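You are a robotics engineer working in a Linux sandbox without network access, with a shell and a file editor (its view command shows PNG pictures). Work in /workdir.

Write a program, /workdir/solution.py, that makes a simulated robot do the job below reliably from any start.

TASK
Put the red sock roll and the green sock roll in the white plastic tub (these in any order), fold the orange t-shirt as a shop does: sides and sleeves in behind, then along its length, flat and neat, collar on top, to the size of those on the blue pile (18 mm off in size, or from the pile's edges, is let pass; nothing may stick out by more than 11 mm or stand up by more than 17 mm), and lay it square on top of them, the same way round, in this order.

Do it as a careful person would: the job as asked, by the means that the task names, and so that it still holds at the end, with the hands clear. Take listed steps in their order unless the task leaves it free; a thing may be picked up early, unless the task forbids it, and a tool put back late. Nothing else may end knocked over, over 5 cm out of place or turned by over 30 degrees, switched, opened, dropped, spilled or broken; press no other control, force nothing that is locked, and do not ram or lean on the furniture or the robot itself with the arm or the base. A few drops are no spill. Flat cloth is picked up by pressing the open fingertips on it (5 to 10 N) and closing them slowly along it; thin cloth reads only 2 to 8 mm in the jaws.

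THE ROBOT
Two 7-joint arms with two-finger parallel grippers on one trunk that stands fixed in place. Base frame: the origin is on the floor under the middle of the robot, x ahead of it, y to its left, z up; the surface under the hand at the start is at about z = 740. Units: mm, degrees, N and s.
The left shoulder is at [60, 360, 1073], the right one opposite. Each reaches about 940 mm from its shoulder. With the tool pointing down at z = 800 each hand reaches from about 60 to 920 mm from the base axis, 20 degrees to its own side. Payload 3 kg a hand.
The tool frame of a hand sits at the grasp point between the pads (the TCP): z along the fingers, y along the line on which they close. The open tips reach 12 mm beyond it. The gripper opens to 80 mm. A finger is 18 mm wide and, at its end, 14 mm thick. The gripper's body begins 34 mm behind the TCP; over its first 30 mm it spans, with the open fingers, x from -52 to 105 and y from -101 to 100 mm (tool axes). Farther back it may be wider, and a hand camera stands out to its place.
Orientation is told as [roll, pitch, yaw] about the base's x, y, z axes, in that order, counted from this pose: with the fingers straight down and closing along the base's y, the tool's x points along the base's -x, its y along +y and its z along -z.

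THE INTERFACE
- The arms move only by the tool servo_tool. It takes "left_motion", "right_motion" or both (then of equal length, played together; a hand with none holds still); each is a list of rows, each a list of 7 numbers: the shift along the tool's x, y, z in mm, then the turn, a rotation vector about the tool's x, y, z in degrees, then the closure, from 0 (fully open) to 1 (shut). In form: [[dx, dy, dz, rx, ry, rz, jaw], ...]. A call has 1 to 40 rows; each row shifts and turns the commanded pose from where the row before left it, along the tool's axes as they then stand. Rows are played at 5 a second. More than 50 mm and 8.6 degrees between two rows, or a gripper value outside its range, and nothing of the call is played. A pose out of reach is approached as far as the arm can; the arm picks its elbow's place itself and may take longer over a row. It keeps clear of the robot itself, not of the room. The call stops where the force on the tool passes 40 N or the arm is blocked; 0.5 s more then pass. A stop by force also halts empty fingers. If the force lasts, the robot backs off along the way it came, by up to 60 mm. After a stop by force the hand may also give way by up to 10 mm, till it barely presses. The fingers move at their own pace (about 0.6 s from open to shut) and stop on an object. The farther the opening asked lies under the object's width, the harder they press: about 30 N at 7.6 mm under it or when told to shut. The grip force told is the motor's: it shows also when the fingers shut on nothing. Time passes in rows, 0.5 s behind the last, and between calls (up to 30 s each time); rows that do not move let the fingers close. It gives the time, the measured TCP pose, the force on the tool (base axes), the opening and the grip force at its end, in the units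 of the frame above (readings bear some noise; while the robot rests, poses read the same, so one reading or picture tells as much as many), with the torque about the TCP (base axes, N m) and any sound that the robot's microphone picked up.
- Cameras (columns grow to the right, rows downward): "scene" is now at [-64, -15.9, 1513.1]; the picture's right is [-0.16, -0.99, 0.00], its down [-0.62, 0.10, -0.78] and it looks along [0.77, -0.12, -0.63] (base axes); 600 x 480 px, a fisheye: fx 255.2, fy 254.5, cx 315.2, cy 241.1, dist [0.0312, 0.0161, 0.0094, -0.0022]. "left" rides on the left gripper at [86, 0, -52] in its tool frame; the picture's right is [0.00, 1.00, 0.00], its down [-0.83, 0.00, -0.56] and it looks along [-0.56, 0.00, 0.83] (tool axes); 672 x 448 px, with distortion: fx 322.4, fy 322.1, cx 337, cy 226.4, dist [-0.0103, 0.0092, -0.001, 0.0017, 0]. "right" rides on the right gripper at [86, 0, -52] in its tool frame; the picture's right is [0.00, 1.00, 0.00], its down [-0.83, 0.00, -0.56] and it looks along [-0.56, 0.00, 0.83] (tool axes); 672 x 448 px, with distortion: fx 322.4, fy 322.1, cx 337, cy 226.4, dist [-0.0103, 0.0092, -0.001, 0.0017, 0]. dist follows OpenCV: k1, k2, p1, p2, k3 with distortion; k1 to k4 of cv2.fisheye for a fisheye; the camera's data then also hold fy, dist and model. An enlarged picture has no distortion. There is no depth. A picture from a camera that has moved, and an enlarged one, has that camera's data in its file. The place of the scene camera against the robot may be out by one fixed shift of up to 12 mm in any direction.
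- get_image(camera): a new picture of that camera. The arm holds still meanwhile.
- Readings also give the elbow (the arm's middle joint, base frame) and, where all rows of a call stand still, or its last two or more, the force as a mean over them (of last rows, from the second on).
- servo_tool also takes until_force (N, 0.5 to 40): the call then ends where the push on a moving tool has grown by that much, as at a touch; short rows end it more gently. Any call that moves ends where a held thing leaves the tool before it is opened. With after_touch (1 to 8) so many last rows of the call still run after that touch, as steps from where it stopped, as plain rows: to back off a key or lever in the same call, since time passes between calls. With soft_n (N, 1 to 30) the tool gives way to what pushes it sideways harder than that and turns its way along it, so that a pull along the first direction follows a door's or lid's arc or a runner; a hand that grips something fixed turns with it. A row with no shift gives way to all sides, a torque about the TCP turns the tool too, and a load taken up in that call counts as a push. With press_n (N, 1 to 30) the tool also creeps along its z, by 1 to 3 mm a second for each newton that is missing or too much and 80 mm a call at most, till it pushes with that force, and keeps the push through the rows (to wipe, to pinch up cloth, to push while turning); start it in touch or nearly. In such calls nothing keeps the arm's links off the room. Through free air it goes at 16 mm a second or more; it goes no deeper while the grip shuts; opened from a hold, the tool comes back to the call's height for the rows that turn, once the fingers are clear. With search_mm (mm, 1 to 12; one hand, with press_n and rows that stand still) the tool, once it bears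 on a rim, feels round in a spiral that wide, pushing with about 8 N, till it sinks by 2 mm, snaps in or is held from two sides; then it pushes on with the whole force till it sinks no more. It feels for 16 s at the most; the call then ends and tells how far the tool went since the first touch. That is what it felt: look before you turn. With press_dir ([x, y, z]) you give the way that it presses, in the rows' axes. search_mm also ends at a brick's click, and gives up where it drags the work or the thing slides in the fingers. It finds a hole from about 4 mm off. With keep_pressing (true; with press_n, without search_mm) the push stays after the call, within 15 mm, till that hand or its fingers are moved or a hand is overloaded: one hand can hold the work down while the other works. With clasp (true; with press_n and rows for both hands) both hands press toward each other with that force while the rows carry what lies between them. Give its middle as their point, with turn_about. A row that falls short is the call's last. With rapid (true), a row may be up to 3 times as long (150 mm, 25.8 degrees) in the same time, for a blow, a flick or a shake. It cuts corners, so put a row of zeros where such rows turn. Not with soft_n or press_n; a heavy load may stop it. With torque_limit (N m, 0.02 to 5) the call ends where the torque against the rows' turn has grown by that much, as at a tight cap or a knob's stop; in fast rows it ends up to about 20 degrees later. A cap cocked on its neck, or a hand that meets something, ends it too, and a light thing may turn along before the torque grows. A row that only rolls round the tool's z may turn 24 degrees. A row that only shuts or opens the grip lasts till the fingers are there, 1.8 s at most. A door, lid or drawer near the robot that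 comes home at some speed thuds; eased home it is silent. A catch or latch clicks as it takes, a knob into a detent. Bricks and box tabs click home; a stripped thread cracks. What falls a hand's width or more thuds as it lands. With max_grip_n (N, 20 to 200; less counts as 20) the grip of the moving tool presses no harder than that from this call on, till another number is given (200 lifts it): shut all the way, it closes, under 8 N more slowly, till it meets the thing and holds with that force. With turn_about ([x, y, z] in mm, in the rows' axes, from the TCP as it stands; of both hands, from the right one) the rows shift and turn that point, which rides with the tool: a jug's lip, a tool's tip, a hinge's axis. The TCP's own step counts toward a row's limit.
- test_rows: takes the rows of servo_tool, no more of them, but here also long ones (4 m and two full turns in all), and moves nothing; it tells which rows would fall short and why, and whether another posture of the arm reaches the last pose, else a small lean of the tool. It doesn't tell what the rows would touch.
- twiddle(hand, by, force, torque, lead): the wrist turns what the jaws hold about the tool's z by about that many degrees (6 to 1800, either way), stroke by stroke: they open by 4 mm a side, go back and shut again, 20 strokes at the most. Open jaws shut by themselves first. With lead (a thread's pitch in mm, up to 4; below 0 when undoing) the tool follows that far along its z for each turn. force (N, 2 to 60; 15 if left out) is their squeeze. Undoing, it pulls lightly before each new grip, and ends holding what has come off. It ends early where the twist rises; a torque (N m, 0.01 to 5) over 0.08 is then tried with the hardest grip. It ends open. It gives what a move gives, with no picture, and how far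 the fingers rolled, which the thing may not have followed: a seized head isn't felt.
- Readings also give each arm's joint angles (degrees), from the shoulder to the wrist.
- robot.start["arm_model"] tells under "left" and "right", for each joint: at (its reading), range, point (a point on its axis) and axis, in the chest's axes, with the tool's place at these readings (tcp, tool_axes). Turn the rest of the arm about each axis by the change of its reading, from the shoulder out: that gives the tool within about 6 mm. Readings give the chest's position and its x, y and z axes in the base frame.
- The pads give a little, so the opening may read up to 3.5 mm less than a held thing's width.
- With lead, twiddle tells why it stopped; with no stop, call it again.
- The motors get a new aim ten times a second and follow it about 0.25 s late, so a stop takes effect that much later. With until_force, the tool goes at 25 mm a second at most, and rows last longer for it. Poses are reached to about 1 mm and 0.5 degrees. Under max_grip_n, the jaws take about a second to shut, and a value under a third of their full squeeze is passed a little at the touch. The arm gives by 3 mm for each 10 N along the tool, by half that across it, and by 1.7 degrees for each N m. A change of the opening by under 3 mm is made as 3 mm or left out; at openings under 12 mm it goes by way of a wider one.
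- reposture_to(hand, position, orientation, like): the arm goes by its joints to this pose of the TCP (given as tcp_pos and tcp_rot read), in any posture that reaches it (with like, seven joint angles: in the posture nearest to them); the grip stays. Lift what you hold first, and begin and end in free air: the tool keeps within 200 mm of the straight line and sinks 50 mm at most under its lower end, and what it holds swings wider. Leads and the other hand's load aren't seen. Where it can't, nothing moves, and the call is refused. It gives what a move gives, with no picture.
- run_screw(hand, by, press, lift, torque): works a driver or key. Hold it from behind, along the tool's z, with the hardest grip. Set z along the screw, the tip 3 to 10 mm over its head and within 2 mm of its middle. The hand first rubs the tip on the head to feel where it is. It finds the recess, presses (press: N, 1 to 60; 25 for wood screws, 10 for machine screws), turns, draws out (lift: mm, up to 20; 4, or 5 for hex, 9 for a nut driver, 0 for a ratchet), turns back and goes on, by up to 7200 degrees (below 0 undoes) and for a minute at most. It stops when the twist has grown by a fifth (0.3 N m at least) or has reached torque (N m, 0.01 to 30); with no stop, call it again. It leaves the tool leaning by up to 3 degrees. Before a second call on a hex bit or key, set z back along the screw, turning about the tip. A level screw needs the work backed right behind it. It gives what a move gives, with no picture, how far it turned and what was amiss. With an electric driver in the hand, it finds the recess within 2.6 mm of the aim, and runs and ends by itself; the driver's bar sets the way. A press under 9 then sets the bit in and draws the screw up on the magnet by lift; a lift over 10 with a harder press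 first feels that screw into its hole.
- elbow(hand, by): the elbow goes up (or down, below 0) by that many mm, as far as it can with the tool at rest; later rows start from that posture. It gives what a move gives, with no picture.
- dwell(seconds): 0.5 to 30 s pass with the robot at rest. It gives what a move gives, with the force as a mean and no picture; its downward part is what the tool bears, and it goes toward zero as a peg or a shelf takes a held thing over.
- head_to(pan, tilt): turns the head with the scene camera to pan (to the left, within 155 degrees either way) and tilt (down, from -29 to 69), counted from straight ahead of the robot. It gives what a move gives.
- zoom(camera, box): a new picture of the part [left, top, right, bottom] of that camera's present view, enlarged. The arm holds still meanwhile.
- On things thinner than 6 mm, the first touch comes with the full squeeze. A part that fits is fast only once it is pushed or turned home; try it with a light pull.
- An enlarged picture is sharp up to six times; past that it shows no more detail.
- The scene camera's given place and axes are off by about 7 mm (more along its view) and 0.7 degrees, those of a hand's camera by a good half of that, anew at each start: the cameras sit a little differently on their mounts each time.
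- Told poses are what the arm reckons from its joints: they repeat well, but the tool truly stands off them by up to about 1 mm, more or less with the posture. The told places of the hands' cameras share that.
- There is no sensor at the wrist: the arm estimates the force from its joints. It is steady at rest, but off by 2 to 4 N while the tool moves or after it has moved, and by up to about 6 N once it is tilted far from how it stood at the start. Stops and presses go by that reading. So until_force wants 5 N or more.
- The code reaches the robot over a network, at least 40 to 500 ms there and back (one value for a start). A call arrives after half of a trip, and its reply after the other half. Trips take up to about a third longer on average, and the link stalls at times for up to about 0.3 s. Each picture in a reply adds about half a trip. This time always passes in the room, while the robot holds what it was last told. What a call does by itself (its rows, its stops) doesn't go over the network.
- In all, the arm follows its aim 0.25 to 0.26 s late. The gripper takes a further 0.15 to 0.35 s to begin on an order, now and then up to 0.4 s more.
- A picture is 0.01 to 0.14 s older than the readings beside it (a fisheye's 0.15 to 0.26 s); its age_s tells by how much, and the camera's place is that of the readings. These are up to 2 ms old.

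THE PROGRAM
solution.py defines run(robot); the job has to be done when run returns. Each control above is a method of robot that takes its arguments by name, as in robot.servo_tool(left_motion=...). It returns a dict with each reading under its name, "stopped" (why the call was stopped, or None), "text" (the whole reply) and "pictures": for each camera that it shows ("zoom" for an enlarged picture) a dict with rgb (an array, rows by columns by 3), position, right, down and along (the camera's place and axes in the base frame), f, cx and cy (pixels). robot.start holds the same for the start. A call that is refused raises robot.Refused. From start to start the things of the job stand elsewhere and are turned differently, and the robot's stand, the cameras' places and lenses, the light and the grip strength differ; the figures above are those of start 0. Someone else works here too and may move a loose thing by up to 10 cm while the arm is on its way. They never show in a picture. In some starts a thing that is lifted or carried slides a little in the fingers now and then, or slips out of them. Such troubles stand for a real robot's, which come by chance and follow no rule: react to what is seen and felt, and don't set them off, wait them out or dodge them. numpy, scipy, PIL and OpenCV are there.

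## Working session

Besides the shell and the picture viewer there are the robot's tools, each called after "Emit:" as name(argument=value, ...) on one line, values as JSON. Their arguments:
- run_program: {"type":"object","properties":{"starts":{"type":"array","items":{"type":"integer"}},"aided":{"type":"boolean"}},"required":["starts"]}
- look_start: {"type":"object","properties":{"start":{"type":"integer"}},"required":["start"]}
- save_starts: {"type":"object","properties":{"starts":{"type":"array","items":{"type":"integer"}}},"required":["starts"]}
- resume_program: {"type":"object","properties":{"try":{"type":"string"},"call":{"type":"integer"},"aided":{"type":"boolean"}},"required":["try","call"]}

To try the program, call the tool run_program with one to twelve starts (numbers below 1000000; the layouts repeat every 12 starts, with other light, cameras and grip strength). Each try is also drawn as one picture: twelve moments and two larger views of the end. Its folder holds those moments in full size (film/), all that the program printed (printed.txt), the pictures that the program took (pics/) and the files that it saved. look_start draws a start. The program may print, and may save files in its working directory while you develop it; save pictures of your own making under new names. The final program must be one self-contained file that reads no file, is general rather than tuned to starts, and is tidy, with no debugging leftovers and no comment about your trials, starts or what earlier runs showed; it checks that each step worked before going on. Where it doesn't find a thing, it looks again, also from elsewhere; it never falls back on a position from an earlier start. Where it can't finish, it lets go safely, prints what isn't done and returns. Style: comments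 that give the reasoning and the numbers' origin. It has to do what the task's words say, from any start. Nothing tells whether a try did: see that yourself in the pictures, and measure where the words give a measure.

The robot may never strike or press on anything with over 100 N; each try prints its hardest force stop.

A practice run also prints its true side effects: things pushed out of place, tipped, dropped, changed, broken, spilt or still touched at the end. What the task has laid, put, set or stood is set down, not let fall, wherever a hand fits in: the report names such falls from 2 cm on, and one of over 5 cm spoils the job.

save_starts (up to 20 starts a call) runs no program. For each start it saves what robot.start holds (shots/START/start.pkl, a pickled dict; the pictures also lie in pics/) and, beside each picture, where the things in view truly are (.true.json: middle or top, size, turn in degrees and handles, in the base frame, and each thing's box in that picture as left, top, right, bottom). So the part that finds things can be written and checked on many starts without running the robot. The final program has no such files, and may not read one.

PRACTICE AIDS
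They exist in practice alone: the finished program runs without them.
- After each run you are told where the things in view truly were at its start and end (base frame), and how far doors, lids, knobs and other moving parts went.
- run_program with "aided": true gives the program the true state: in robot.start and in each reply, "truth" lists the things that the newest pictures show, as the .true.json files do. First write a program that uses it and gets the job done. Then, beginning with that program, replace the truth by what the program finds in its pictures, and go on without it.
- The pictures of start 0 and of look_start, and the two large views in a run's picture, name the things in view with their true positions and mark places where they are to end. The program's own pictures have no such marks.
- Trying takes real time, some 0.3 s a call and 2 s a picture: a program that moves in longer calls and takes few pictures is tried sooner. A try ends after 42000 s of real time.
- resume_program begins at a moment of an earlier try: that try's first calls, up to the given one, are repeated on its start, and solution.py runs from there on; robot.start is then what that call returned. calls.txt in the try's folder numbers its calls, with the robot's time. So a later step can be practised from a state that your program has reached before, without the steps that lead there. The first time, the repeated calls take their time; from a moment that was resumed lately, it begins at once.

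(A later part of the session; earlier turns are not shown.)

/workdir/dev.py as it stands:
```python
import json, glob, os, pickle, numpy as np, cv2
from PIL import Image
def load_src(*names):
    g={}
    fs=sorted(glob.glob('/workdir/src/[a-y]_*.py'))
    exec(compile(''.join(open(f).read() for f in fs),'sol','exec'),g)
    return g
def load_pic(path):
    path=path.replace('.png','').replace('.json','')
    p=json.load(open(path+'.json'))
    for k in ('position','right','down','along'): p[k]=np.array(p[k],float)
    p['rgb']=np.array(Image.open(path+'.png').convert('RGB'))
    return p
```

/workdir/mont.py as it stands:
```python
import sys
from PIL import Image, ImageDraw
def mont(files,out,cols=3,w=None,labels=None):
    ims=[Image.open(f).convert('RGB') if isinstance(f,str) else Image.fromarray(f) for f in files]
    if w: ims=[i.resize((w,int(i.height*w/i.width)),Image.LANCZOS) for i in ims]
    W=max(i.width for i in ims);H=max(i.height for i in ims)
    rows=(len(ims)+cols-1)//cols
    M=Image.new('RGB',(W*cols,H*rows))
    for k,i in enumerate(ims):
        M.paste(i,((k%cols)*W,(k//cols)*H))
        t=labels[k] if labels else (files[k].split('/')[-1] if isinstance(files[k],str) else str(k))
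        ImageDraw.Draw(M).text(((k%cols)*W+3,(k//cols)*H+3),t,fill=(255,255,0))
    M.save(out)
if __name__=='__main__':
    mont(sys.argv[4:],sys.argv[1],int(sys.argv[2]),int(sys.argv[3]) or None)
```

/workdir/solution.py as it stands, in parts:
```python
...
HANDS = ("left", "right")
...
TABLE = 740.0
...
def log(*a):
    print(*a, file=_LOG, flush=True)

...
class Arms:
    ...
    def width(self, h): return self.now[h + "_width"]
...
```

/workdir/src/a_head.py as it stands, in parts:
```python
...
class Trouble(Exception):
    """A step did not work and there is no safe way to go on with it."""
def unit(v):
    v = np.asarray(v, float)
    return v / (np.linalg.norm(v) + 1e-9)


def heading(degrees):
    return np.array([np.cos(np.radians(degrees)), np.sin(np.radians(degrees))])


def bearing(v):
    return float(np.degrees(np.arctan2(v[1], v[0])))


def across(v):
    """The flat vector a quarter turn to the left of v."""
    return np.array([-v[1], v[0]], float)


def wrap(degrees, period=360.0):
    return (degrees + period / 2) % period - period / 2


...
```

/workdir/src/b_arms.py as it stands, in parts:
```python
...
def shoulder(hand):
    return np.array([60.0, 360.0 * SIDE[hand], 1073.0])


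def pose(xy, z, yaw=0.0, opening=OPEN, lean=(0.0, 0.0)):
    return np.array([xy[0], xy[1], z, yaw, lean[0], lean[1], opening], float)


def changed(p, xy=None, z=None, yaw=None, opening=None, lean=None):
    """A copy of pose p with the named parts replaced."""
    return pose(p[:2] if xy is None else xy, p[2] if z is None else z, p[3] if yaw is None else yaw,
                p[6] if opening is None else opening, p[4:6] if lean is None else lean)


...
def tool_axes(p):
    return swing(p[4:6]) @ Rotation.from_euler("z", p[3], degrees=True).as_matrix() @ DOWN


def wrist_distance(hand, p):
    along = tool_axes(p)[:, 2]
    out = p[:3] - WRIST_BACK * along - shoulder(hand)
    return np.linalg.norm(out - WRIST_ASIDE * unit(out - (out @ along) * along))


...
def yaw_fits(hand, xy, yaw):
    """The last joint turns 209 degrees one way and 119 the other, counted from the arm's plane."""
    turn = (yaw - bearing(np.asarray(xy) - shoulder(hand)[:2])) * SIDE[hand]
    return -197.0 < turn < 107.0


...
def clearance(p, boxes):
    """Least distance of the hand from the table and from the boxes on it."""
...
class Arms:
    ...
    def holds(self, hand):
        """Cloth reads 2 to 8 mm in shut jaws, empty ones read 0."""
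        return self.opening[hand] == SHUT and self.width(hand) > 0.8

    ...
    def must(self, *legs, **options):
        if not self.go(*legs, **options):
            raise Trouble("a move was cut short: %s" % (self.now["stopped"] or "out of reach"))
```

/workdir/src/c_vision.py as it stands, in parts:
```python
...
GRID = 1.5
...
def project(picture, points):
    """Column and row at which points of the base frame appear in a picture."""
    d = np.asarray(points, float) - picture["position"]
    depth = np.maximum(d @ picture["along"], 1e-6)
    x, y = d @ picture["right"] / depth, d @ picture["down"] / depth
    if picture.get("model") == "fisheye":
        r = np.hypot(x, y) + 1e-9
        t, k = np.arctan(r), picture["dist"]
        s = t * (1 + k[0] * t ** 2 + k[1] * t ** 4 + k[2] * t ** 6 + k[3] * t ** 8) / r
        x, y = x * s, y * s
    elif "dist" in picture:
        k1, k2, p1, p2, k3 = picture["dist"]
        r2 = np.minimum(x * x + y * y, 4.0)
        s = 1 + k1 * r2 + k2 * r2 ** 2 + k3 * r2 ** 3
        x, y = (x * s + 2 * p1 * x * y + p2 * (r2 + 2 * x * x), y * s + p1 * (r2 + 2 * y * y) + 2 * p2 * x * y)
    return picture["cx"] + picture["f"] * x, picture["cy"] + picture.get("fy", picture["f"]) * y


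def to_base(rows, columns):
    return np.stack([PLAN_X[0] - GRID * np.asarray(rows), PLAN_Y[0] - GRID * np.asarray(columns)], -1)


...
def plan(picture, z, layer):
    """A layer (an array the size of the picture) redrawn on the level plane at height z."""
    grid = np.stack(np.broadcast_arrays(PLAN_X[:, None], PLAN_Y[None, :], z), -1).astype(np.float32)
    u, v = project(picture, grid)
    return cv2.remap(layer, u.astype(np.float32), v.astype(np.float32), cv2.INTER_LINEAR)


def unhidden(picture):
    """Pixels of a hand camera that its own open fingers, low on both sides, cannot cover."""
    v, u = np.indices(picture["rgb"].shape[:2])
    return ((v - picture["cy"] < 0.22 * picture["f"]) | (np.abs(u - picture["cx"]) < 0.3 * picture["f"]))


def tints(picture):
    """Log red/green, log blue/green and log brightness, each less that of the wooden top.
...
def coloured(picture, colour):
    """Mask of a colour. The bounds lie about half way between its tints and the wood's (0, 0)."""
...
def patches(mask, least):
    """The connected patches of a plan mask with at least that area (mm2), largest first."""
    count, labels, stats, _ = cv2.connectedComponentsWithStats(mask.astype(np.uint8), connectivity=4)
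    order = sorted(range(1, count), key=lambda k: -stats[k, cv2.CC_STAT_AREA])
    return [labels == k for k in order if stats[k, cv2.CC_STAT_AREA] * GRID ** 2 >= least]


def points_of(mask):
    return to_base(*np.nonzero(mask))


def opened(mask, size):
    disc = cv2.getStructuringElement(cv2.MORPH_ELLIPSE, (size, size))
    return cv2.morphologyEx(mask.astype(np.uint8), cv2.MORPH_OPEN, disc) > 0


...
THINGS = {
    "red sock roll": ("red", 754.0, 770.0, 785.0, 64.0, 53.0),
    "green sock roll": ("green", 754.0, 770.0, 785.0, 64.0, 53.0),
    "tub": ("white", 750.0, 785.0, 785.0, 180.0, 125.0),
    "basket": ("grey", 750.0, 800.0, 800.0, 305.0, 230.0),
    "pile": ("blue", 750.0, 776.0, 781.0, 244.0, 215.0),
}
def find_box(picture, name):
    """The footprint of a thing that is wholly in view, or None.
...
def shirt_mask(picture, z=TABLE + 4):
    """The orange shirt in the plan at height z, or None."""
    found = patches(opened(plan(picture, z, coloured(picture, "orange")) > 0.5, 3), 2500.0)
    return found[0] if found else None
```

View /workdir/view/a.png

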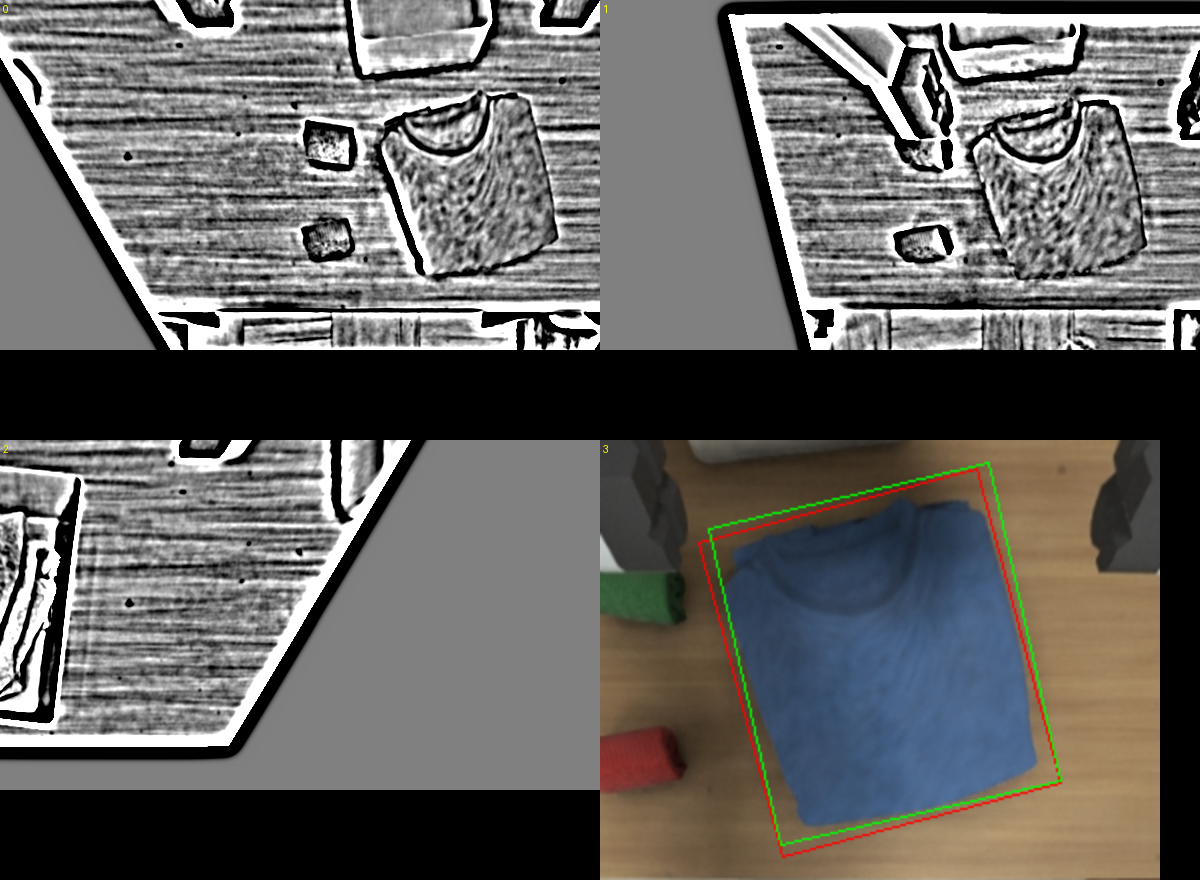

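```bash
cd /workdir
cat >> src/c_vision.py <<'E'


def hanging_outline(picture, a, b):
    """Points (along, z) of the shirt in the upright plane through the flat points a and b."""
    along, z = np.arange(-300.0, np.linalg.norm(b - a) + 300, 3.0), np.arange(1550.0, 650.0, -3.0)
    flat = a + along[:, None] * unit(b - a)
    u, v = project(picture, np.stack(np.broadcast_arrays(flat[None, :, 0], flat[None, :, 1], z[:, None]), -1))
    mask = cv2.remap(coloured(picture, "orange"), u.astype(np.float32), v.astype(np.float32), cv2.INTER_LINEAR)
    found = patches(opened(mask > 0.5, 3), 1000.0)
    if not found:
        return None
    rows, columns = np.nonzero(found[0])
    return np.c_[along[columns], z[rows]]


def remounted(picture, error):
    """The picture's camera data corrected by a mount error (shift in mm, turn in degrees; tool axes)."""
    tool = picture["tool"]
    turn = tool @ Rotation.from_rotvec(error[3:], degrees=True).as_matrix() @ tool.T
    return dict(picture, position=picture["position"] + tool @ error[:3],
                **{axis: turn @ picture[axis] for axis in ("right", "down", "along")})


def wood_grain(picture):
    """The grain of the bare top in the plan, and where it can be trusted."""
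    t = tints(picture)
    bare = (np.abs(t[..., :2]).max(-1) < 0.16) & unhidden(picture)
    bare = cv2.morphologyEx(bare.astype(np.uint8), cv2.MORPH_CLOSE, np.ones((3, 3)))
    light = plan(picture, TABLE, np.ascontiguousarray(t[..., 2]))
    trusted = cv2.erode((plan(picture, TABLE, bare.astype(np.float32)) > 0.9).astype(np.uint8), np.ones((13, 13)))
    return (cv2.GaussianBlur(light, (0, 0), 0.8) - cv2.GaussianBlur(light, (0, 0), 4.0)) * trusted, trusted


def grain_matches(first, second, half=22, search=18):
    """Pairs of flat points that show the same spot of grain in two plans, with how sharply they fit."""
    (grain, trusted), (other, also) = first, second
    share = cv2.blur((trusted & also).astype(np.float32), (2 * half + 1, 2 * half + 1))
    edge, pairs = half + search, []
    for i in range(edge, share.shape[0] - edge, half):
        for j in range(edge, share.shape[1] - edge, half):
            if share[i, j] < 0.9:
                continue
            score = cv2.matchTemplate(other[i - edge:i + edge + 1, j - edge:j + edge + 1],
                                      grain[i - half:i + half + 1, j - half:j + half + 1], cv2.TM_CCORR_NORMED)
            r, c = np.unravel_index(np.argmax(score), score.shape)
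            if score[r, c] < 0.4 or min(r, c) == 0 or max(r, c) == 2 * search:
                continue
            # A parabola through the peak gives its place between pixels and its sharpness.
            before, after = np.array([score[r - 1, c], score[r, c - 1]]), np.array([score[r + 1, c], score[r, c + 1]])
            bend = 2 * score[r, c] - before - after + 1e-6
            shift = np.array([r, c]) - search + (after - before) / (2 * bend)
            pairs.append((to_base(i, j), to_base(i + shift[0], j + shift[1]), np.sqrt(bend)))
    return pairs


def mount_errors(pictures):
    """Each hand camera's error on its mount, from views of the top with the wrists turned differently.

    The told places are off by about 4 mm and 0.4 degrees, which is over 10 mm on the table. The
    true mounts are those with which all views put each spot of grain in the same place.
    """
    part = {"left": slice(0, 6), "right": slice(6, 12)}
    likely = np.tile([4.0] * 3 + [0.4] * 3, 2)
    errors = np.zeros(12)
    for search in (18, 5):
        views = [remounted(p, errors[part[p["hand"]]]) for p in pictures]
        grains = [wood_grain(v) for v in views]
        links = []
        for a in range(len(views)):
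            for b in range(a):
                pairs = grain_matches(grains[a], grains[b], search=search)
                if pairs:
                    here, there, weight = map(np.array, zip(*pairs))
                    rays = [(np.c_[flat, np.full(len(flat), TABLE)] - views[k]["position"]) @ camera_axes(views[k])
                            for k, flat in ((a, here), (b, there))]
                    links.append((a, b, *rays, weight))
        if not links:
            break

        def misfit(trial):
            cameras = [remounted(p, trial[part[p["hand"]]]) for p in pictures]
            rest = [(on_table(cameras[a], ra) - on_table(cameras[b], rb)) * w * 3 for a, b, ra, rb, w in links]
            return np.concatenate([r.ravel() for r in rest] + [trial / likely])

        errors = least_squares(misfit, errors, loss="cauchy" if search < 10 else "soft_l1", x_scale=likely).x
    return {hand: errors[part[hand]] for hand in HANDS}


def camera_axes(picture):
    return np.stack([picture["right"], picture["down"], picture["along"]], 1)


def on_table(picture, rays):
    rays = rays @ camera_axes(picture).T
    return picture["position"][:2] + rays[:, :2] * ((TABLE - picture["position"][2]) / rays[:, 2:])
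E
sed -i 's/"red", 754.0, 770.0, 785.0, 64.0, 53.0/"red", 754.0, 770.0, 785.0, 66.0, 46.0/; s/"green", 754.0, 770.0, 785.0, 64.0, 53.0/"green", 754.0, 770.0, 785.0, 66.0, 46.0/; s/781.0, 244.0, 215.0/781.0, 230.0, 208.0/' src/c_vision.py
cat > src/d_cell.py <<'E'


# ---------------------------------------------------------------- the work place

class Cell:
    """The robot at its table: its arms, its corrected cameras and what it has found there."""

    def __init__(self, robot):
        self.robot = robot
        self.arms = Arms(robot)
        self.errors = {h: np.zeros(6) for h in HANDS}
        self.boxes = {}

    def picture(self, hand, box=None):
        """A picture from a hand's camera, enlarged to the box if one is given."""
        if box is None:
            raw = self.robot.get_image(camera=hand)["pictures"][hand]
        else:
            raw = self.robot.zoom(camera=hand, box=[int(v) for v in box])["pictures"]["zoom"]
        return remounted(dict(raw, hand=hand, tool=tool_axes(self.arms.at(hand))), self.errors[hand])

    def parked(self, hand, opening=OPEN):
        """High on the hand's own side, out of the other's way."""
        return pose((520.0, 430.0 * SIDE[hand]), TABLE + 300, opening=opening)

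    def viewpoint(self, hand, y, lean=-10.0):
        """Leaned back by 10 degrees at this height, the camera sees from the table's front edge to x = 920."""
        y = np.clip(y * SIDE[hand], 40.0, 650.0) * SIDE[hand]
        return pose((672.0, y), TABLE + 375, lean=(lean, 0.0))

    def raised(self, hand):
        """Straight above where the hand is, clear of everything on the table."""
        here = self.arms.at(hand)
        return changed(here, z=max(here[2], TABLE + 130))

    def view(self, hand, y, lean=-10.0):
        goal, other = self.viewpoint(hand, y, lean), OTHER[hand]
        leg = {hand: goal}
        if abs(self.arms.at(other)[1] - goal[1]) < 330 and not self.arms.holds(other):
            leg[other] = self.parked(other)
        self.arms.must(*([{h: self.raised(h) for h in leg}] if min(self.arms.at(h)[2] for h in leg) < TABLE + 125 else []), leg)
        return self.picture(hand)

    def find(self, name, hand, picture=None):
        """Look for a thing: in the picture at hand, where it was last seen, then along the table."""
        box = find_box(picture, name) if picture else None
        places = [(hand, self.boxes[name].middle[1])] if name in self.boxes else []
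        places += [(h, y * SIDE[h]) for h in (hand, OTHER[hand]) for y in (330.0, 130.0, 530.0)]
        for h, y in places:
            for lean in (0.0, -10.0) if name == "tub" else (-10.0, -22.0):
                box = box or find_box(self.view(h, y, lean), name)
        if box is None:
            raise Trouble("the %s was not found" % name)
        self.boxes[name] = box
        return box

    def survey(self):
        """Calibrate both hand cameras on the bare middle of the table, then find the things."""
        pictures = []
        for hand in HANDS:
            side = SIDE[hand]
            for goal in (pose((640.0, 130.0 * side), TABLE + 370, 0.0, lean=(-10.0, 0.0)),
                         pose((660.0, 60.0 * side), TABLE + 230, -90.0 * side),
                         pose((700.0, 40.0 * side), TABLE + 260, -180.0 * side, lean=(25.0, 0.0))):
                self.arms.must({hand: goal, OTHER[hand]: self.parked(OTHER[hand])})
                pictures.append(self.picture(hand))
        self.errors = mount_errors(pictures)
        print("mounts", self.errors)
        self.arms.must({h: self.viewpoint(h, 350.0 * SIDE[h]) for h in HANDS})
        self.find("basket", "left", self.picture("left"))
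        self.find("pile", "right", self.picture("right"))

    def obstacles(self):
        return [self.boxes[name] for name in ("basket", "pile", "tub") if name in self.boxes]
E
cat > src/e_socks.py <<'E'


# ---------------------------------------------------------------- socks
# The tub stands at the end of the arm's reach. The hand gets there only leaning outward, and it
# can lean only with its camera on the far side. So a roll is taken across its width, turned to
# point away from the robot and set down in one half of the tub.

SOCKS = ("red sock roll", "green sock roll")
SOCK_SLOT = 34.0                              # half a roll and a finger from the tub's middle
SOCK_OFFSET = 10.0                            # gripped this far toward its near end, for reach


def over_tub(cell, hand, opening):
    """Look down into the tub from above its near side, and note where it stands now."""
    tub = cell.boxes["tub"]
    out = unit(tub.middle - shoulder(hand)[:2])
    spot = pose(tub.middle - 130 * out, TABLE + 230, bearing(out) - 180 * SIDE[hand], opening, 25 * out)
    cell.arms.must({hand: cell.raised(hand)}, {hand: spot})
    picture = cell.picture(hand)
    seen = find_box(picture, "tub")
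    if seen:
        cell.boxes["tub"] = seen
    return picture, seen is not None


def socks_in_tub(cell, picture):
    """The middles of the rolls that lie in the tub."""
    inside = {}
    for name in SOCKS:
        points = points_of(plan(picture, TABLE + 30, coloured(picture, THINGS[name][0])) > 0.5)
        points = points[cell.boxes["tub"].gap(points) < 0]
        if len(points) * GRID ** 2 > 1500:    # half of a roll's outline
            inside[name] = points.mean(0)
    return inside


def take_sock(cell, hand, name):
    arms = cell.arms
    sock = cell.find(name, hand)
    for _ in range(4):
        # The camera looks along the roll. It goes to the side that needs the least winding of the wrist.
        yaw = min((sock.turn + k * 180 for k in range(-2, 3)), key=lambda y: abs(y + 100 * SIDE[hand]))
        toward = -heading(yaw)
        lying_on = max([TABLE] + [b.top for b in cell.obstacles()[1:2] if b.gap(sock.middle) < 0])
        grip = pose(sock.middle - SOCK_OFFSET * toward, lying_on + 27, yaw, 76.0, 12 * toward)
        arms.must({hand: changed(grip, xy=sock.middle - 50 * toward, z=grip[2] + 110, opening=OPEN)})
        # A last look from close by, in case the roll was moved while the arm was on its way.
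        again = find_box(cell.picture(hand), name)
        if again is None or np.linalg.norm(again.middle - sock.middle) > 8 or abs(wrap(again.turn - sock.turn, 180)) > 12:
            sock = cell.boxes[name] = again or cell.find(name, hand)
            continue
        grip[:2] += again.middle - sock.middle
        arms.must({hand: changed(grip, z=grip[2] + 50)})
        if arms.go({hand: grip, "speed": 10}, until_force=10):
            arms.go({hand: changed(grip, opening=SHUT)})
        arms.go({hand: changed(arms.at(hand), z=grip[2] + 90), "speed": 30})
        return arms.holds(hand) and arms.width(hand) > 20
    return False


def set_sock_down(cell, hand, taken):
    """Set the held roll in the half of the tub that is free. Returns without it if it was lost."""
    arms = cell.arms
    if not over_tub(cell, hand, SHUT)[1]:
        raise Trouble("the tub is out of sight")
    tub = cell.boxes["tub"]
    along = heading(tub.turn)
    out = across(along) * np.sign(across(along) @ (tub.middle - shoulder(hand)[:2]))
    slots = [tub.middle + s * SOCK_SLOT * along for s in (-1, 1)]
    slot = max(slots, key=lambda s: min([np.linalg.norm(s - t) for t in taken] or [np.linalg.norm(s - shoulder(hand)[:2])]))
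    # The tub is 115 mm wide inside and the roll 66 mm long, so the roll may lie 14 mm short of the middle.
    spot = pose(slot - (14 + SOCK_OFFSET) * out, TABLE + 33, arms.at(hand)[3], SHUT, 24 * out)
    spot[3] += wrap(bearing(-out) - spot[3])
    arms.must({hand: changed(spot, z=TABLE + 110)}, {hand: changed(spot, z=TABLE + 75), "speed": 20})
    if arms.holds(hand):
        arms.go({hand: spot, "speed": 8}, until_force=7)
        arms.go({hand: changed(arms.at(hand), opening=min(OPEN, arms.width(hand) + 10))})
    arms.must({hand: changed(arms.at(hand), z=TABLE + 130), "speed": 25})


def put_socks_away(cell, hand="right"):
    cell.find("tub", hand)
    inside = {}
    for _ in range(7):
        left_out = [name for name in SOCKS if name not in inside]
        if not left_out:
            return
        try:
            if take_sock(cell, hand, left_out[0]):
                set_sock_down(cell, hand, list(inside.values()))
        except Trouble as trouble:
            print("socks:", trouble)
        if cell.arms.holds(hand):
            raise Trouble("no way to set the %s down" % left_out[0])
        inside = socks_in_tub(cell, over_tub(cell, hand, OPEN)[0])
    raise Trouble("the sock rolls are not both in the tub")
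E
cat > src/f_cloth.py <<'E'


# ---------------------------------------------------------------- handling cloth

PINCH_FORCE = 7.0                             # the middle of the 5 to 10 N that flat cloth wants


def pinch_pose(cell, hand, xy, closing, opening, yaw_near=None, slack=20.0, level=TABLE):
    """The best pose with the tips on the flat point xy, closing along about that bearing, or None.

    The hand leans where reach or the things on the table ask for it, rather about the line of
    closing than along it, since both tips should touch.
    """
    yaw_near = cell.arms.at(hand)[3] if yaw_near is None else yaw_near
    options = [(abs(tilt) + 3 * abs(cant) + 0.8 * abs(off) + 0.1 * abs(yaw - yaw_near), yaw, tilt, cant)
               for off in np.arange(-slack, slack + 1, 10.0) for k in range(-3, 3)
               for yaw in [wrap(closing - 90, 180) + off + 180 * k] if yaw_fits(hand, xy, yaw)
               for tilt in range(-36, 21, 4) for cant in (-12, -6, 0, 6, 12)]
    for _, yaw, tilt, cant in sorted(options):
        lean = tilt * heading(yaw) + cant * across(heading(yaw))
        rise = TIPS * np.cos(np.radians(np.hypot(tilt, cant))) + 9 * abs(np.sin(np.radians(tilt))) + (opening / 2 + 14) * abs(np.sin(np.radians(cant)))
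        p = pose(np.asarray(xy) - TIPS * np.radians(lean), level + rise, yaw, opening, lean)
        if wrist_distance(hand, p) <= WRIST_REACH and clearance(p, cell.obstacles()) >= 5:
            return p
    return None


def pinch(cell, grips):
    """Press the open tips on the cloth and shut them. Tells whether every hand has cloth."""
    arms = cell.arms
    if not arms.go({h: changed(p, z=p[2] + 75) for h, p in grips.items()},
                   {h: changed(p, z=p[2] + 35) for h, p in grips.items()},
                   {**{h: changed(p, z=p[2] + 10) for h, p in grips.items()}, "speed": 13}):
        return False
    here = {h: arms.at(h) for h in grips}
    # Pressing creeps at 16 mm a second or more, so four rows cover the last 10 mm.
    arms.go({**here, "rows": 4}, {h: changed(p, opening=SHUT) for h, p in here.items()}, press_n=PINCH_FORCE)
    return all(arms.holds(h) for h in grips)


def hang_depth(cell, *hands):
    """How far the shirt hangs below the hands, as the head's camera sees it."""
    spots = [cell.arms.at(h) for h in hands]
    a, b = (spots[0][:2], spots[1][:2]) if len(spots) > 1 else (spots[0][:2], spots[0][:2] + across(unit(spots[0][:2])))
    outline = hanging_outline(cell.robot.get_image(camera="scene")["pictures"]["scene"], a, b)
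    if outline is None:
        raise Trouble("no shirt hangs from the hand")
    return np.mean([p[2] for p in spots]) - outline[:, 1].min()


def tip_of(points, direction, radius=45.0):
    """The shirt's farthest point that way, and the direction from it into the cloth."""
    reach = points @ direction
    tip = points[reach > reach.max() - 3].mean(0)
    return tip, unit(points[np.linalg.norm(points - tip, axis=1) < radius].mean(0) - tip)
E
cat > src/x4.py <<'E'
def grab_tips(cell, tips, yaws, opening=46.0, inset=17.0):
    grips = {}
    for h, (tip, inward) in tips.items():
        print("tip", h, np.round(tip), np.round(bearing(inward)))
        grips[h] = pinch_pose(cell, h, tip + inset * inward, bearing(inward) + 90, opening, yaws[h], slack=40)
        if grips[h] is None: raise Trouble("no pinch pose")
    if not pinch(cell, grips): raise Trouble("pinch failed")

def run(robot):
    cell = Cell(robot); arms = cell.arms
    try:
        cell.survey()
        put_socks_away(cell)
        basket, pile = cell.boxes["basket"], cell.boxes["pile"]
        ys = np.arange(pile.middle[1], basket.middle[1]); P = np.c_[np.full(len(ys), 680.0), ys]
        free = ys[(basket.gap(P) > 0) & (pile.gap(P) > 0)]; mid = free.mean(); print("gap", free.min(), free.max())
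        robot.head_to(pan=bearing((620, mid)), tilt=33)
        arms.must({"right": cell.parked("right")})
        pic = cell.view("left", basket.middle[1])
        c = points_of(shirt_mask(pic, TABLE + 40)).mean(0); print("heap", c)
        g = pose(c, TABLE + 65, basket.turn, 40.0)
        arms.must({"left": changed(g, z=870)}, {"left": g, "speed": 33}, {"left": changed(g, opening=SHUT)},
                  {"left": pose(c - (20, 0), 1000, 0, SHUT)}, {"left": pose((650, mid + 150), 1180, 0, SHUT)}, {"left": pose((650, mid - 70), 1160, 0, SHUT)})
        d = hang_depth(cell, "left"); print("depth", d)
        L = lambda x, y, z, yaw=0, o=SHUT, lean=(0, 0): pose((x, mid + y), TABLE + z, yaw, o, lean)
        arms.must({"left": L(650, -130, d + 20)}, {"left": L(650, 0, d - 50)}, {"left": L(650, 130, 70)}, {"left": L(650, 130, 70, 0, 50)}, {"left": L(650, 130, 170, 0, 50)},
                  {"left": cell.parked("left"), "right": cell.viewpoint("right", mid - 50)})
        P = points_of(shirt_mask(cell.picture("right")))
        grab_tips(cell, {"right": tip_of(P, np.array([0, -1.0]))}, {"right": 60})
        arms.must({"right": changed(arms.at("right"), z=TABLE + 200)}, {"right": L(640, 30, 680, 40)}, {"right": L(660, 60, 660, 40), "rows": 3})
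        d = hang_depth(cell, "right"); print("depth", d)
        arms.must({"right": L(740, 130, d + 15, 40)}, {"right": L(670, 20, d - 60, 40)}, {"right": L(560, -130, d - 230, 40)}, {"right": L(470, -250, 180, 40), "left": cell.viewpoint("left", mid + 130)})
        P = points_of(shirt_mask(cell.picture("left")))
        grab_tips(cell, {"left": tip_of(P, unit([270, 380]))}, {"left": -90})
        arms.must({"left": changed(arms.at("left"), z=TABLE + 150)}, {"left": L(700, 235, 450, -70), "right": L(700, -235, 450, 70)}, {"left": L(720, 255, 450, -70), "right": L(720, -255, 450, 70), "rows": 3})
        d = hang_depth(cell, "left", "right"); print("depth", d)
        both = lambda x, half, z, yl=-70, yr=70, **k: {"left": L(x, half, z, yl), "right": L(x, -half, z, yr), **k}
        arms.must(both(830, 255, d + 15), both(720, 255, d - 50), both(600, 250, d - 180), {"left": L(570, 170, 40, -30), "right": L(520, -270, 130, 70)},
                  {"left": L(570, 170, 40, -30, 50)}, {"left": L(570, 170, 140, -30, 50)}, {"left": cell.viewpoint("left", mid + 130)})
        P = points_of(shirt_mask(cell.picture("left")))
        grab_tips(cell, {"left": tip_of(P, unit([1, 0.35]))}, {"left": -90})
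        arms.must({"left": changed(arms.at("left"), z=TABLE + 150)}, both(700, 205, 480), both(720, 225, 480, rows=3))
        d = hang_depth(cell, "left", "right"); print("depth", d)
        robot.zoom(camera="scene", box=[190, 90, 440, 340])
        arms.must(both(830, 225, d + 15), both(720, 225, d - 50), both(600, 225, d - 180), both(570, 170, 40, -20, 20),
                  {"left": L(570, 170, 40, -20, 50), "right": L(570, -170, 40, 20, 50)}, {"left": L(570, 170, 140, -20, 50), "right": L(570, -170, 140, 20, 50)})
        P = points_of(shirt_mask(cell.view("left" if mid > 0 else "right", mid)))
        grab_tips(cell, {"left": tip_of(P, unit([1, 0.8])), "right": tip_of(P, unit([1, -0.8]))}, {"left": -135, "right": 135})
        arms.must({h: changed(arms.at(h), z=TABLE + 150) for h in HANDS}, both(700, 135, 540, -100, 100), both(720, 145, 540, -100, 100, rows=3))
        d = hang_depth(cell, "left", "right"); print("depth", d)
        robot.zoom(camera="scene", box=[190, 70, 440, 320])
        e = lambda x, z, **k: both(x, 145, z, -100, 100, **k)
        arms.must(e(860, d + 20), e(760, d - 40), e(500, 130), e(560, 25, speed=25), {h: changed(p, opening=45) for h, p in e(560, 25).items()}, {h: changed(p, opening=45) for h, p in e(560, 125).items()})
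        cell.view("left" if mid > 0 else "right", mid, 0)
    except Trouble as t:
        print("TROUBLE", t)
        robot.get_image(camera="scene")
E
cat > src/spy.py <<'E'


import time as _time
_LOG = open("log.txt", "a")
def print(*a):
    _LOG.write(" ".join(str(x) for x in a) + "\n"); _LOG.flush()
np.set_printoptions(precision=1, suppress=True, linewidth=200)
class Spy:
    def __init__(self, robot):
        self._r = robot; self.start = robot.start; self.Refused = robot.Refused; self._t = robot.start["time"]; self._n = 0; self._w = _time.time()
    def __getattr__(self, name):
        def call(**k):
            r = getattr(self._r, name)(**k); self._n += 1
            s = "  #%d %s t=%.1f(+%.1f) w=%.0f" % (self._n, name[:5], r.get("time", self._t), r.get("time", self._t) - self._t, _time.time() - self._w); self._t = r.get("time", self._t)
            if name == "servo_tool":
                s += " %dr " % len(k.get("left_motion") or k.get("right_motion")) + " ".join(n for n in k if "motion" not in n)
                for h in HANDS:
                    if h + "_motion" in k:
                        s += " %s%s%s w%.1f F%s" % (h[0].upper(), np.round(r[h + "_tcp_pos"]).astype(int), np.round(r[h + "_tcp_rot"]).astype(int), r[h + "_width"], np.round(r[h + "_ft_force"]).astype(int))
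                s += " " + " ".join(l[:170] for l in r["text"].split("\n") if not l.startswith(("time", "left_", "right_", "chest", "head", "left joints", "right joints", "truth")))
            elif name in ("get_image", "zoom"):
                s += " " + k["camera"]
                for t in r.get("truth") or []:
                    if "orange" in t.get("name", "") and t["lies_open"] != 0.19: s += " TRUTH %s top %d open %.2f" % (np.array(t["own_corners"] + [t["neck"]]).astype(int).tolist(), t["top_z"], t["lies_open"])
            print(s)
            return r
        return call
_run = run
def run(robot):
    try:
        _run(Spy(robot))
    except Exception:
        import traceback; print(traceback.format_exc()); raise
E
cat > build.sh <<'E'
#!/bin/sh
# build.sh tail.py [more]  -> dev solution with logging
cd /workdir; cat src/[a-y]_*.py "$@" src/spy.py > solution.py; python3 -m py_compile solution.py
E
chmod +x build.sh; sed 's/^        basket, pile = cell.boxes.*/        return/' src/x4.py > /tmp/x4s.py; ./build.sh /tmp/x4s.py
```

```text
(no output)
```

Emit:
run_program(starts=[2,4,6,10])

```text
start 2: the program ran to its end; ended at 58 s after 40 calls; force stops 0; side effects: none; picture: runs/006_start2/film.png
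truly, at the start (base frame, mm): red sock roll middle [624.0, -332.0, 762.0], turned -104.0 degrees; tub top [936.0, -455.0, 744.0], turned -86.0 degrees; green sock roll middle [750.0, -349.0, 762.0], turned -94.0 degrees; orange t-shirt middle [712.0, 191.0, 769.0], its own corners (two of the hem, then the upper outer ends) [[716.0, 105.0, 746.0], [744.0, 190.0, 758.0], [613.0, 165.0, 745.0], [785.0, 178.0, 745.0]], the middle of its top edge [622.0, 253.0, 747.0], 19% lying open; grey laundry basket middle [708.0, 198.0, 770.0], turned -88.0 degrees; folded blue t-shirt middle [683.0, -526.0, 771.0], turned -97.0 degrees; folded blue t-shirt middle [689.0, -532.0, 750.0], turned -100.0 degrees
truly, at the end (base frame, mm): red sock roll middle [624.0, -332.0, 762.0], turned -104.0 degrees; tub top [936.0, -455.0, 744.0], turned -86.0 degrees; green sock roll middle [750.0, -349.0, 762.0], turned -94.0 degrees; orange t-shirt middle [712.0, 191.0, 769.0], its own corners (two of the hem, then the upper outer ends) [[716.0, 105.0, 746.0], [744.0, 190.0, 758.0], [613.0, 165.0, 745.0], [785.0, 178.0, 745.0]], the middle of its top edge [622.0, 253.0, 747.0], 19% lying open; folded blue t-shirt middle [683.0, -526.0, 771.0], turned -97.0 degrees; folded blue t-shirt middle [689.0, -532.0, 750.0], turned -100.0 degrees

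start 4: the program ran to its end; ended at 56 s after 40 calls; force stops 0; side effects: none; picture: runs/006_start4/film.png
truly, at the start (base frame, mm): red sock roll middle [613.0, -292.0, 762.0], turned -109.0 degrees; tub top [947.0, -403.0, 744.0], turned -96.0 degrees; green sock roll middle [747.0, -297.0, 762.0], turned -94.0 degrees; orange t-shirt middle [723.0, 261.0, 769.0], its own corners (two of the hem, then the upper outer ends) [[707.0, 177.0, 746.0], [755.0, 253.0, 758.0], [621.0, 259.0, 745.0], [792.0, 232.0, 745.0]], the middle of its top edge [650.0, 342.0, 747.0], 19% lying open; folded blue t-shirt middle [678.0, -482.0, 771.0], turned -95.0 degrees; folded blue t-shirt middle [684.0, -488.0, 750.0], turned -98.0 degrees; grey laundry basket middle [721.0, 269.0, 770.0], turned -101.0 degrees
truly, at the end (base frame, mm): red sock roll middle [613.0, -292.0, 762.0], turned -109.0 degrees; tub top [947.0, -403.0, 744.0], turned -96.0 degrees; green sock roll middle [747.0, -297.0, 762.0], turned -94.0 degrees; orange t-shirt middle [723.0, 261.0, 769.0], its own corners (two of the hem, then the upper outer ends) [[707.0, 177.0, 746.0], [755.0, 253.0, 758.0], [621.0, 259.0, 745.0], [792.0, 232.0, 745.0]], the middle of its top edge [650.0, 342.0, 747.0], 19% lying open; folded blue t-shirt middle [678.0, -482.0, 771.0], turned -95.0 degrees; folded blue t-shirt middle [684.0, -488.0, 750.0], turned -98.0 degrees; grey laundry basket middle [721.0, 269.0, 770.0], turned -101.0 degrees

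start 6: the program ran to its end; ended at 61 s after 32 calls; force stops 0; side effects: wa socks red is still touched; picture: runs/006_start6/film.png
truly, at the start (base frame, mm): red sock roll middle [637.0, -39.0, 762.0], turned -91.0 degrees; tub top [935.0, -177.0, 744.0], turned -83.0 degrees; green sock roll middle [760.0, -32.0, 762.0], turned -113.0 degrees; orange t-shirt middle [716.0, 459.0, 769.0], its own corners (two of the hem, then the upper outer ends) [[712.0, 373.0, 746.0], [749.0, 455.0, 758.0], [615.0, 442.0, 745.0], [788.0, 439.0, 745.0]], the middle of its top edge [633.0, 529.0, 747.0], 19% lying open; folded blue t-shirt middle [699.0, -215.0, 771.0], turned -89.0 degrees; folded blue t-shirt middle [705.0, -220.0, 750.0], turned -91.0 degrees; grey laundry basket middle [713.0, 466.0, 770.0], turned -93.0 degrees
truly, at the end (base frame, mm): red sock roll middle [821.0, -213.0, 969.0], turned 11.0 degrees; tub top [935.0, -177.0, 744.0], turned -83.0 degrees; green sock roll middle [760.0, -32.0, 762.0], turned -113.0 degrees; orange t-shirt middle [716.0, 459.0, 769.0], its own corners (two of the hem, then the upper outer ends) [[712.0, 373.0, 746.0], [749.0, 455.0, 758.0], [615.0, 442.0, 745.0], [788.0, 439.0, 745.0]], the middle of its top edge [633.0, 529.0, 747.0], 19% lying open; folded blue t-shirt middle [699.0, -215.0, 771.0], turned -89.0 degrees; folded blue t-shirt middle [705.0, -220.0, 750.0], turned -91.0 degrees; white plastic tub middle [935.0, -177.0, 762.0], turned -83.0 degrees; grey laundry basket middle [713.0, 466.0, 770.0], turned -93.0 degrees

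start 10: the program ran to its end; ended at 57 s after 32 calls; force stops 0; side effects: wa socks red is still touched; picture: runs/006_start10/film.png
truly, at the start (base frame, mm): red sock roll middle [655.0, -141.0, 762.0], turned -112.0 degrees; tub top [909.0, -249.0, 744.0], turned -92.0 degrees; green sock roll middle [777.0, -132.0, 762.0], turned -106.0 degrees; orange t-shirt middle [724.0, 407.0, 769.0], its own corners (two of the hem, then the upper outer ends) [[737.0, 322.0, 746.0], [756.0, 410.0, 758.0], [628.0, 370.0, 745.0], [799.0, 402.0, 745.0]], the middle of its top edge [628.0, 458.0, 747.0], 19% lying open; grey laundry basket middle [719.0, 414.0, 770.0], turned -81.0 degrees
truly, at the end (base frame, mm): red sock roll middle [793.0, -265.0, 968.0], turned 7.0 degrees; tub top [909.0, -249.0, 744.0], turned -92.0 degrees; green sock roll middle [777.0, -132.0, 762.0], turned -106.0 degrees; orange t-shirt middle [724.0, 407.0, 769.0], its own corners (two of the hem, then the upper outer ends) [[737.0, 322.0, 746.0], [756.0, 410.0, 758.0], [628.0, 370.0, 745.0], [799.0, 402.0, 745.0]], the middle of its top edge [628.0, 458.0, 747.0], 19% lying open; folded blue t-shirt middle [677.0, -334.0, 771.0], turned -90.0 degrees; folded blue t-shirt middle [683.0, -340.0, 750.0], turned -93.0 degrees; white plastic tub middle [909.0, -249.0, 762.0], turned -92.0 degrees; grey laundry basket middle [719.0, 414.0, 770.0], turned -81.0 degrees
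```

```bash
cd /workdir; grep -v get_i runs/006_start2/log.txt | cut -c1-200 | tail -n +7 | head -14; for s in 4 6 10; do grep -v "#" runs/006_start$s/log.txt; done; tail -12 runs/006_start10/log.txt | cut -c1-200; ls runs/006_start10/pics/*.png | tr '\n' ' ' | sed 's/runs.006_start10.pics.//g'; python3 -c "
from mont import mont
import glob
f=lambda s:sorted(glob.glob(f'runs/006_start{s}/pics/*.png'))
mont(f(10)[-5:-1]+f(2)[-3:-1],'view/a.png',3,520)"
```

```text
mounts {'left': array([-2.9, -2.9, -1.1,  0.3, -0.3, -0.1]), 'right': array([ 2.7,  2. , -8. , -0.1,  0.4,  0.4])}
  #13 servo t=29.5(+7.4) w=84 23r  L[ 672  351 1115][ 0 10  0] w80.0 F[ 2 -1  1] R[ 673 -351 1115][ 0 10  0] w80.0 F[ 1  0 -1] 
  #16 servo t=31.6(+2.1) w=92 2r  R[ 672 -330 1115][0 0 0] w80.0 F[ 1 -2 -1] 
  #18 servo t=33.3(+1.7) w=98 2r  R[ 672 -329 1115][ 0 10  0] w80.0 F[ 2  0 -1] 
  #20 servo t=35.5(+2.2) w=104 5r  R[ 672 -130 1116][0 0 0] w80.0 F[ 1 -1  0] 
  #22 servo t=37.2(+1.7) w=110 2r  R[ 672 -130 1115][ 0 10  0] w80.0 F[ 2  0 -2] 
  #24 servo t=41.0(+3.8) w=120 9r  R[ 673 -529 1114][0 0 0] w80.0 F[ 1 -1  0] 
  #26 servo t=43.4(+2.4) w=126 2r  R[ 671 -531 1115][ 0 10  0] w80.0 F[2 0 0] 
  #28 servo t=45.0(+1.6) w=131 2r  L[ 672  330 1115][0 0 0] w80.0 F[2 2 0] 
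  #30 servo t=46.6(+1.6) w=136 2r  L[ 672  330 1115][ 0 10  0] w80.0 F[0 1 1] 
  #32 servo t=48.9(+2.3) w=143 5r  L[ 673  130 1116][0 0 0] w80.0 F[2 2 0] 
  #34 servo t=50.5(+1.6) w=148 2r  L[ 672  130 1114][ 0 10  0] w80.0 F[2 1 2] 
  #36 servo t=54.3(+3.8) w=159 9r  L[ 672  530 1116][0 0 0] w80.0 F[ 1  0 -1] 
  #38 servo t=56.7(+2.4) w=168 2r  L[ 671  531 1115][ 0 10  0] w80.0 F[1 0 2] 
mounts {'left': array([-1.1,  2.3,  2. ,  0.2,  0.2,  0.1]), 'right': array([-5.1,  2.3, -5.2,  0.1, -0.1, -0.1])}
TROUBLE the tub was not found
mounts {'left': array([-0.4, -1.2,  0.1, -0.4, -0.3, -0.2]), 'right': array([ 5.6, -0.9, -2.7, -0.3, -0.5,  0.2])}
socks: the tub is out of sight
TROUBLE no way to set the red sock roll down
mounts {'left': array([-3.1,  1.8,  1.7, -0.2, -0. , -0.4]), 'right': array([ 1.5, -3.2, -0.9, -0.5,  0.1, -0.3])}
socks: the tub is out of sight
TROUBLE no way to set the red sock roll down
  #23 get_i t=40.3(+0.0) w=120 right
  #24 servo t=43.4(+3.1) w=127 9r  R[672 -94 876][ 0 12 68] w80.0 F[0 0 0] 
  #25 get_i t=43.4(+0.0) w=130 right
  #26 servo t=45.6(+2.2) w=134 2r  R[ 657 -130  816][ 0 12 68] w76.0 F[ 0  0 -2] 
  #27 servo t=48.3(+2.7) w=141 5r until_force R[ 658 -129  767][ 0 12 68] w76.0 F[-1 -1  0] 
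  #28 servo t=50.0(+1.7) w=146 1r  R[ 658 -130  767][ 0 12 68] w28.1 F[-1 -1  0] 
  #29 servo t=51.4(+1.4) w=153 3r  R[ 657 -129  857][ 0 12 68] w28.5 F[ 2 -1 -1] 
  #30 servo t=55.4(+4.0) w=172 16r  R[ 782 -266  970][   0   25 -173] w27.7 F[ 0  0 -1] 
  #31 get_i t=55.4(+0.0) w=176 right
socks: the tub is out of sight
TROUBLE no way to set the red sock roll down
  #32 get_i t=55.4(+0.0) w=180 scene
000_left.png 000_right.png 000_scene.png 002_left.png 005_left.png 007_left.png 010_right.png 012_right.png 015_right.png 018_left.png 019_right.png 021_right.png 023_right.png 026_right.png 028_right.png 031_right.png 039_right.png 040_scene.png 
```

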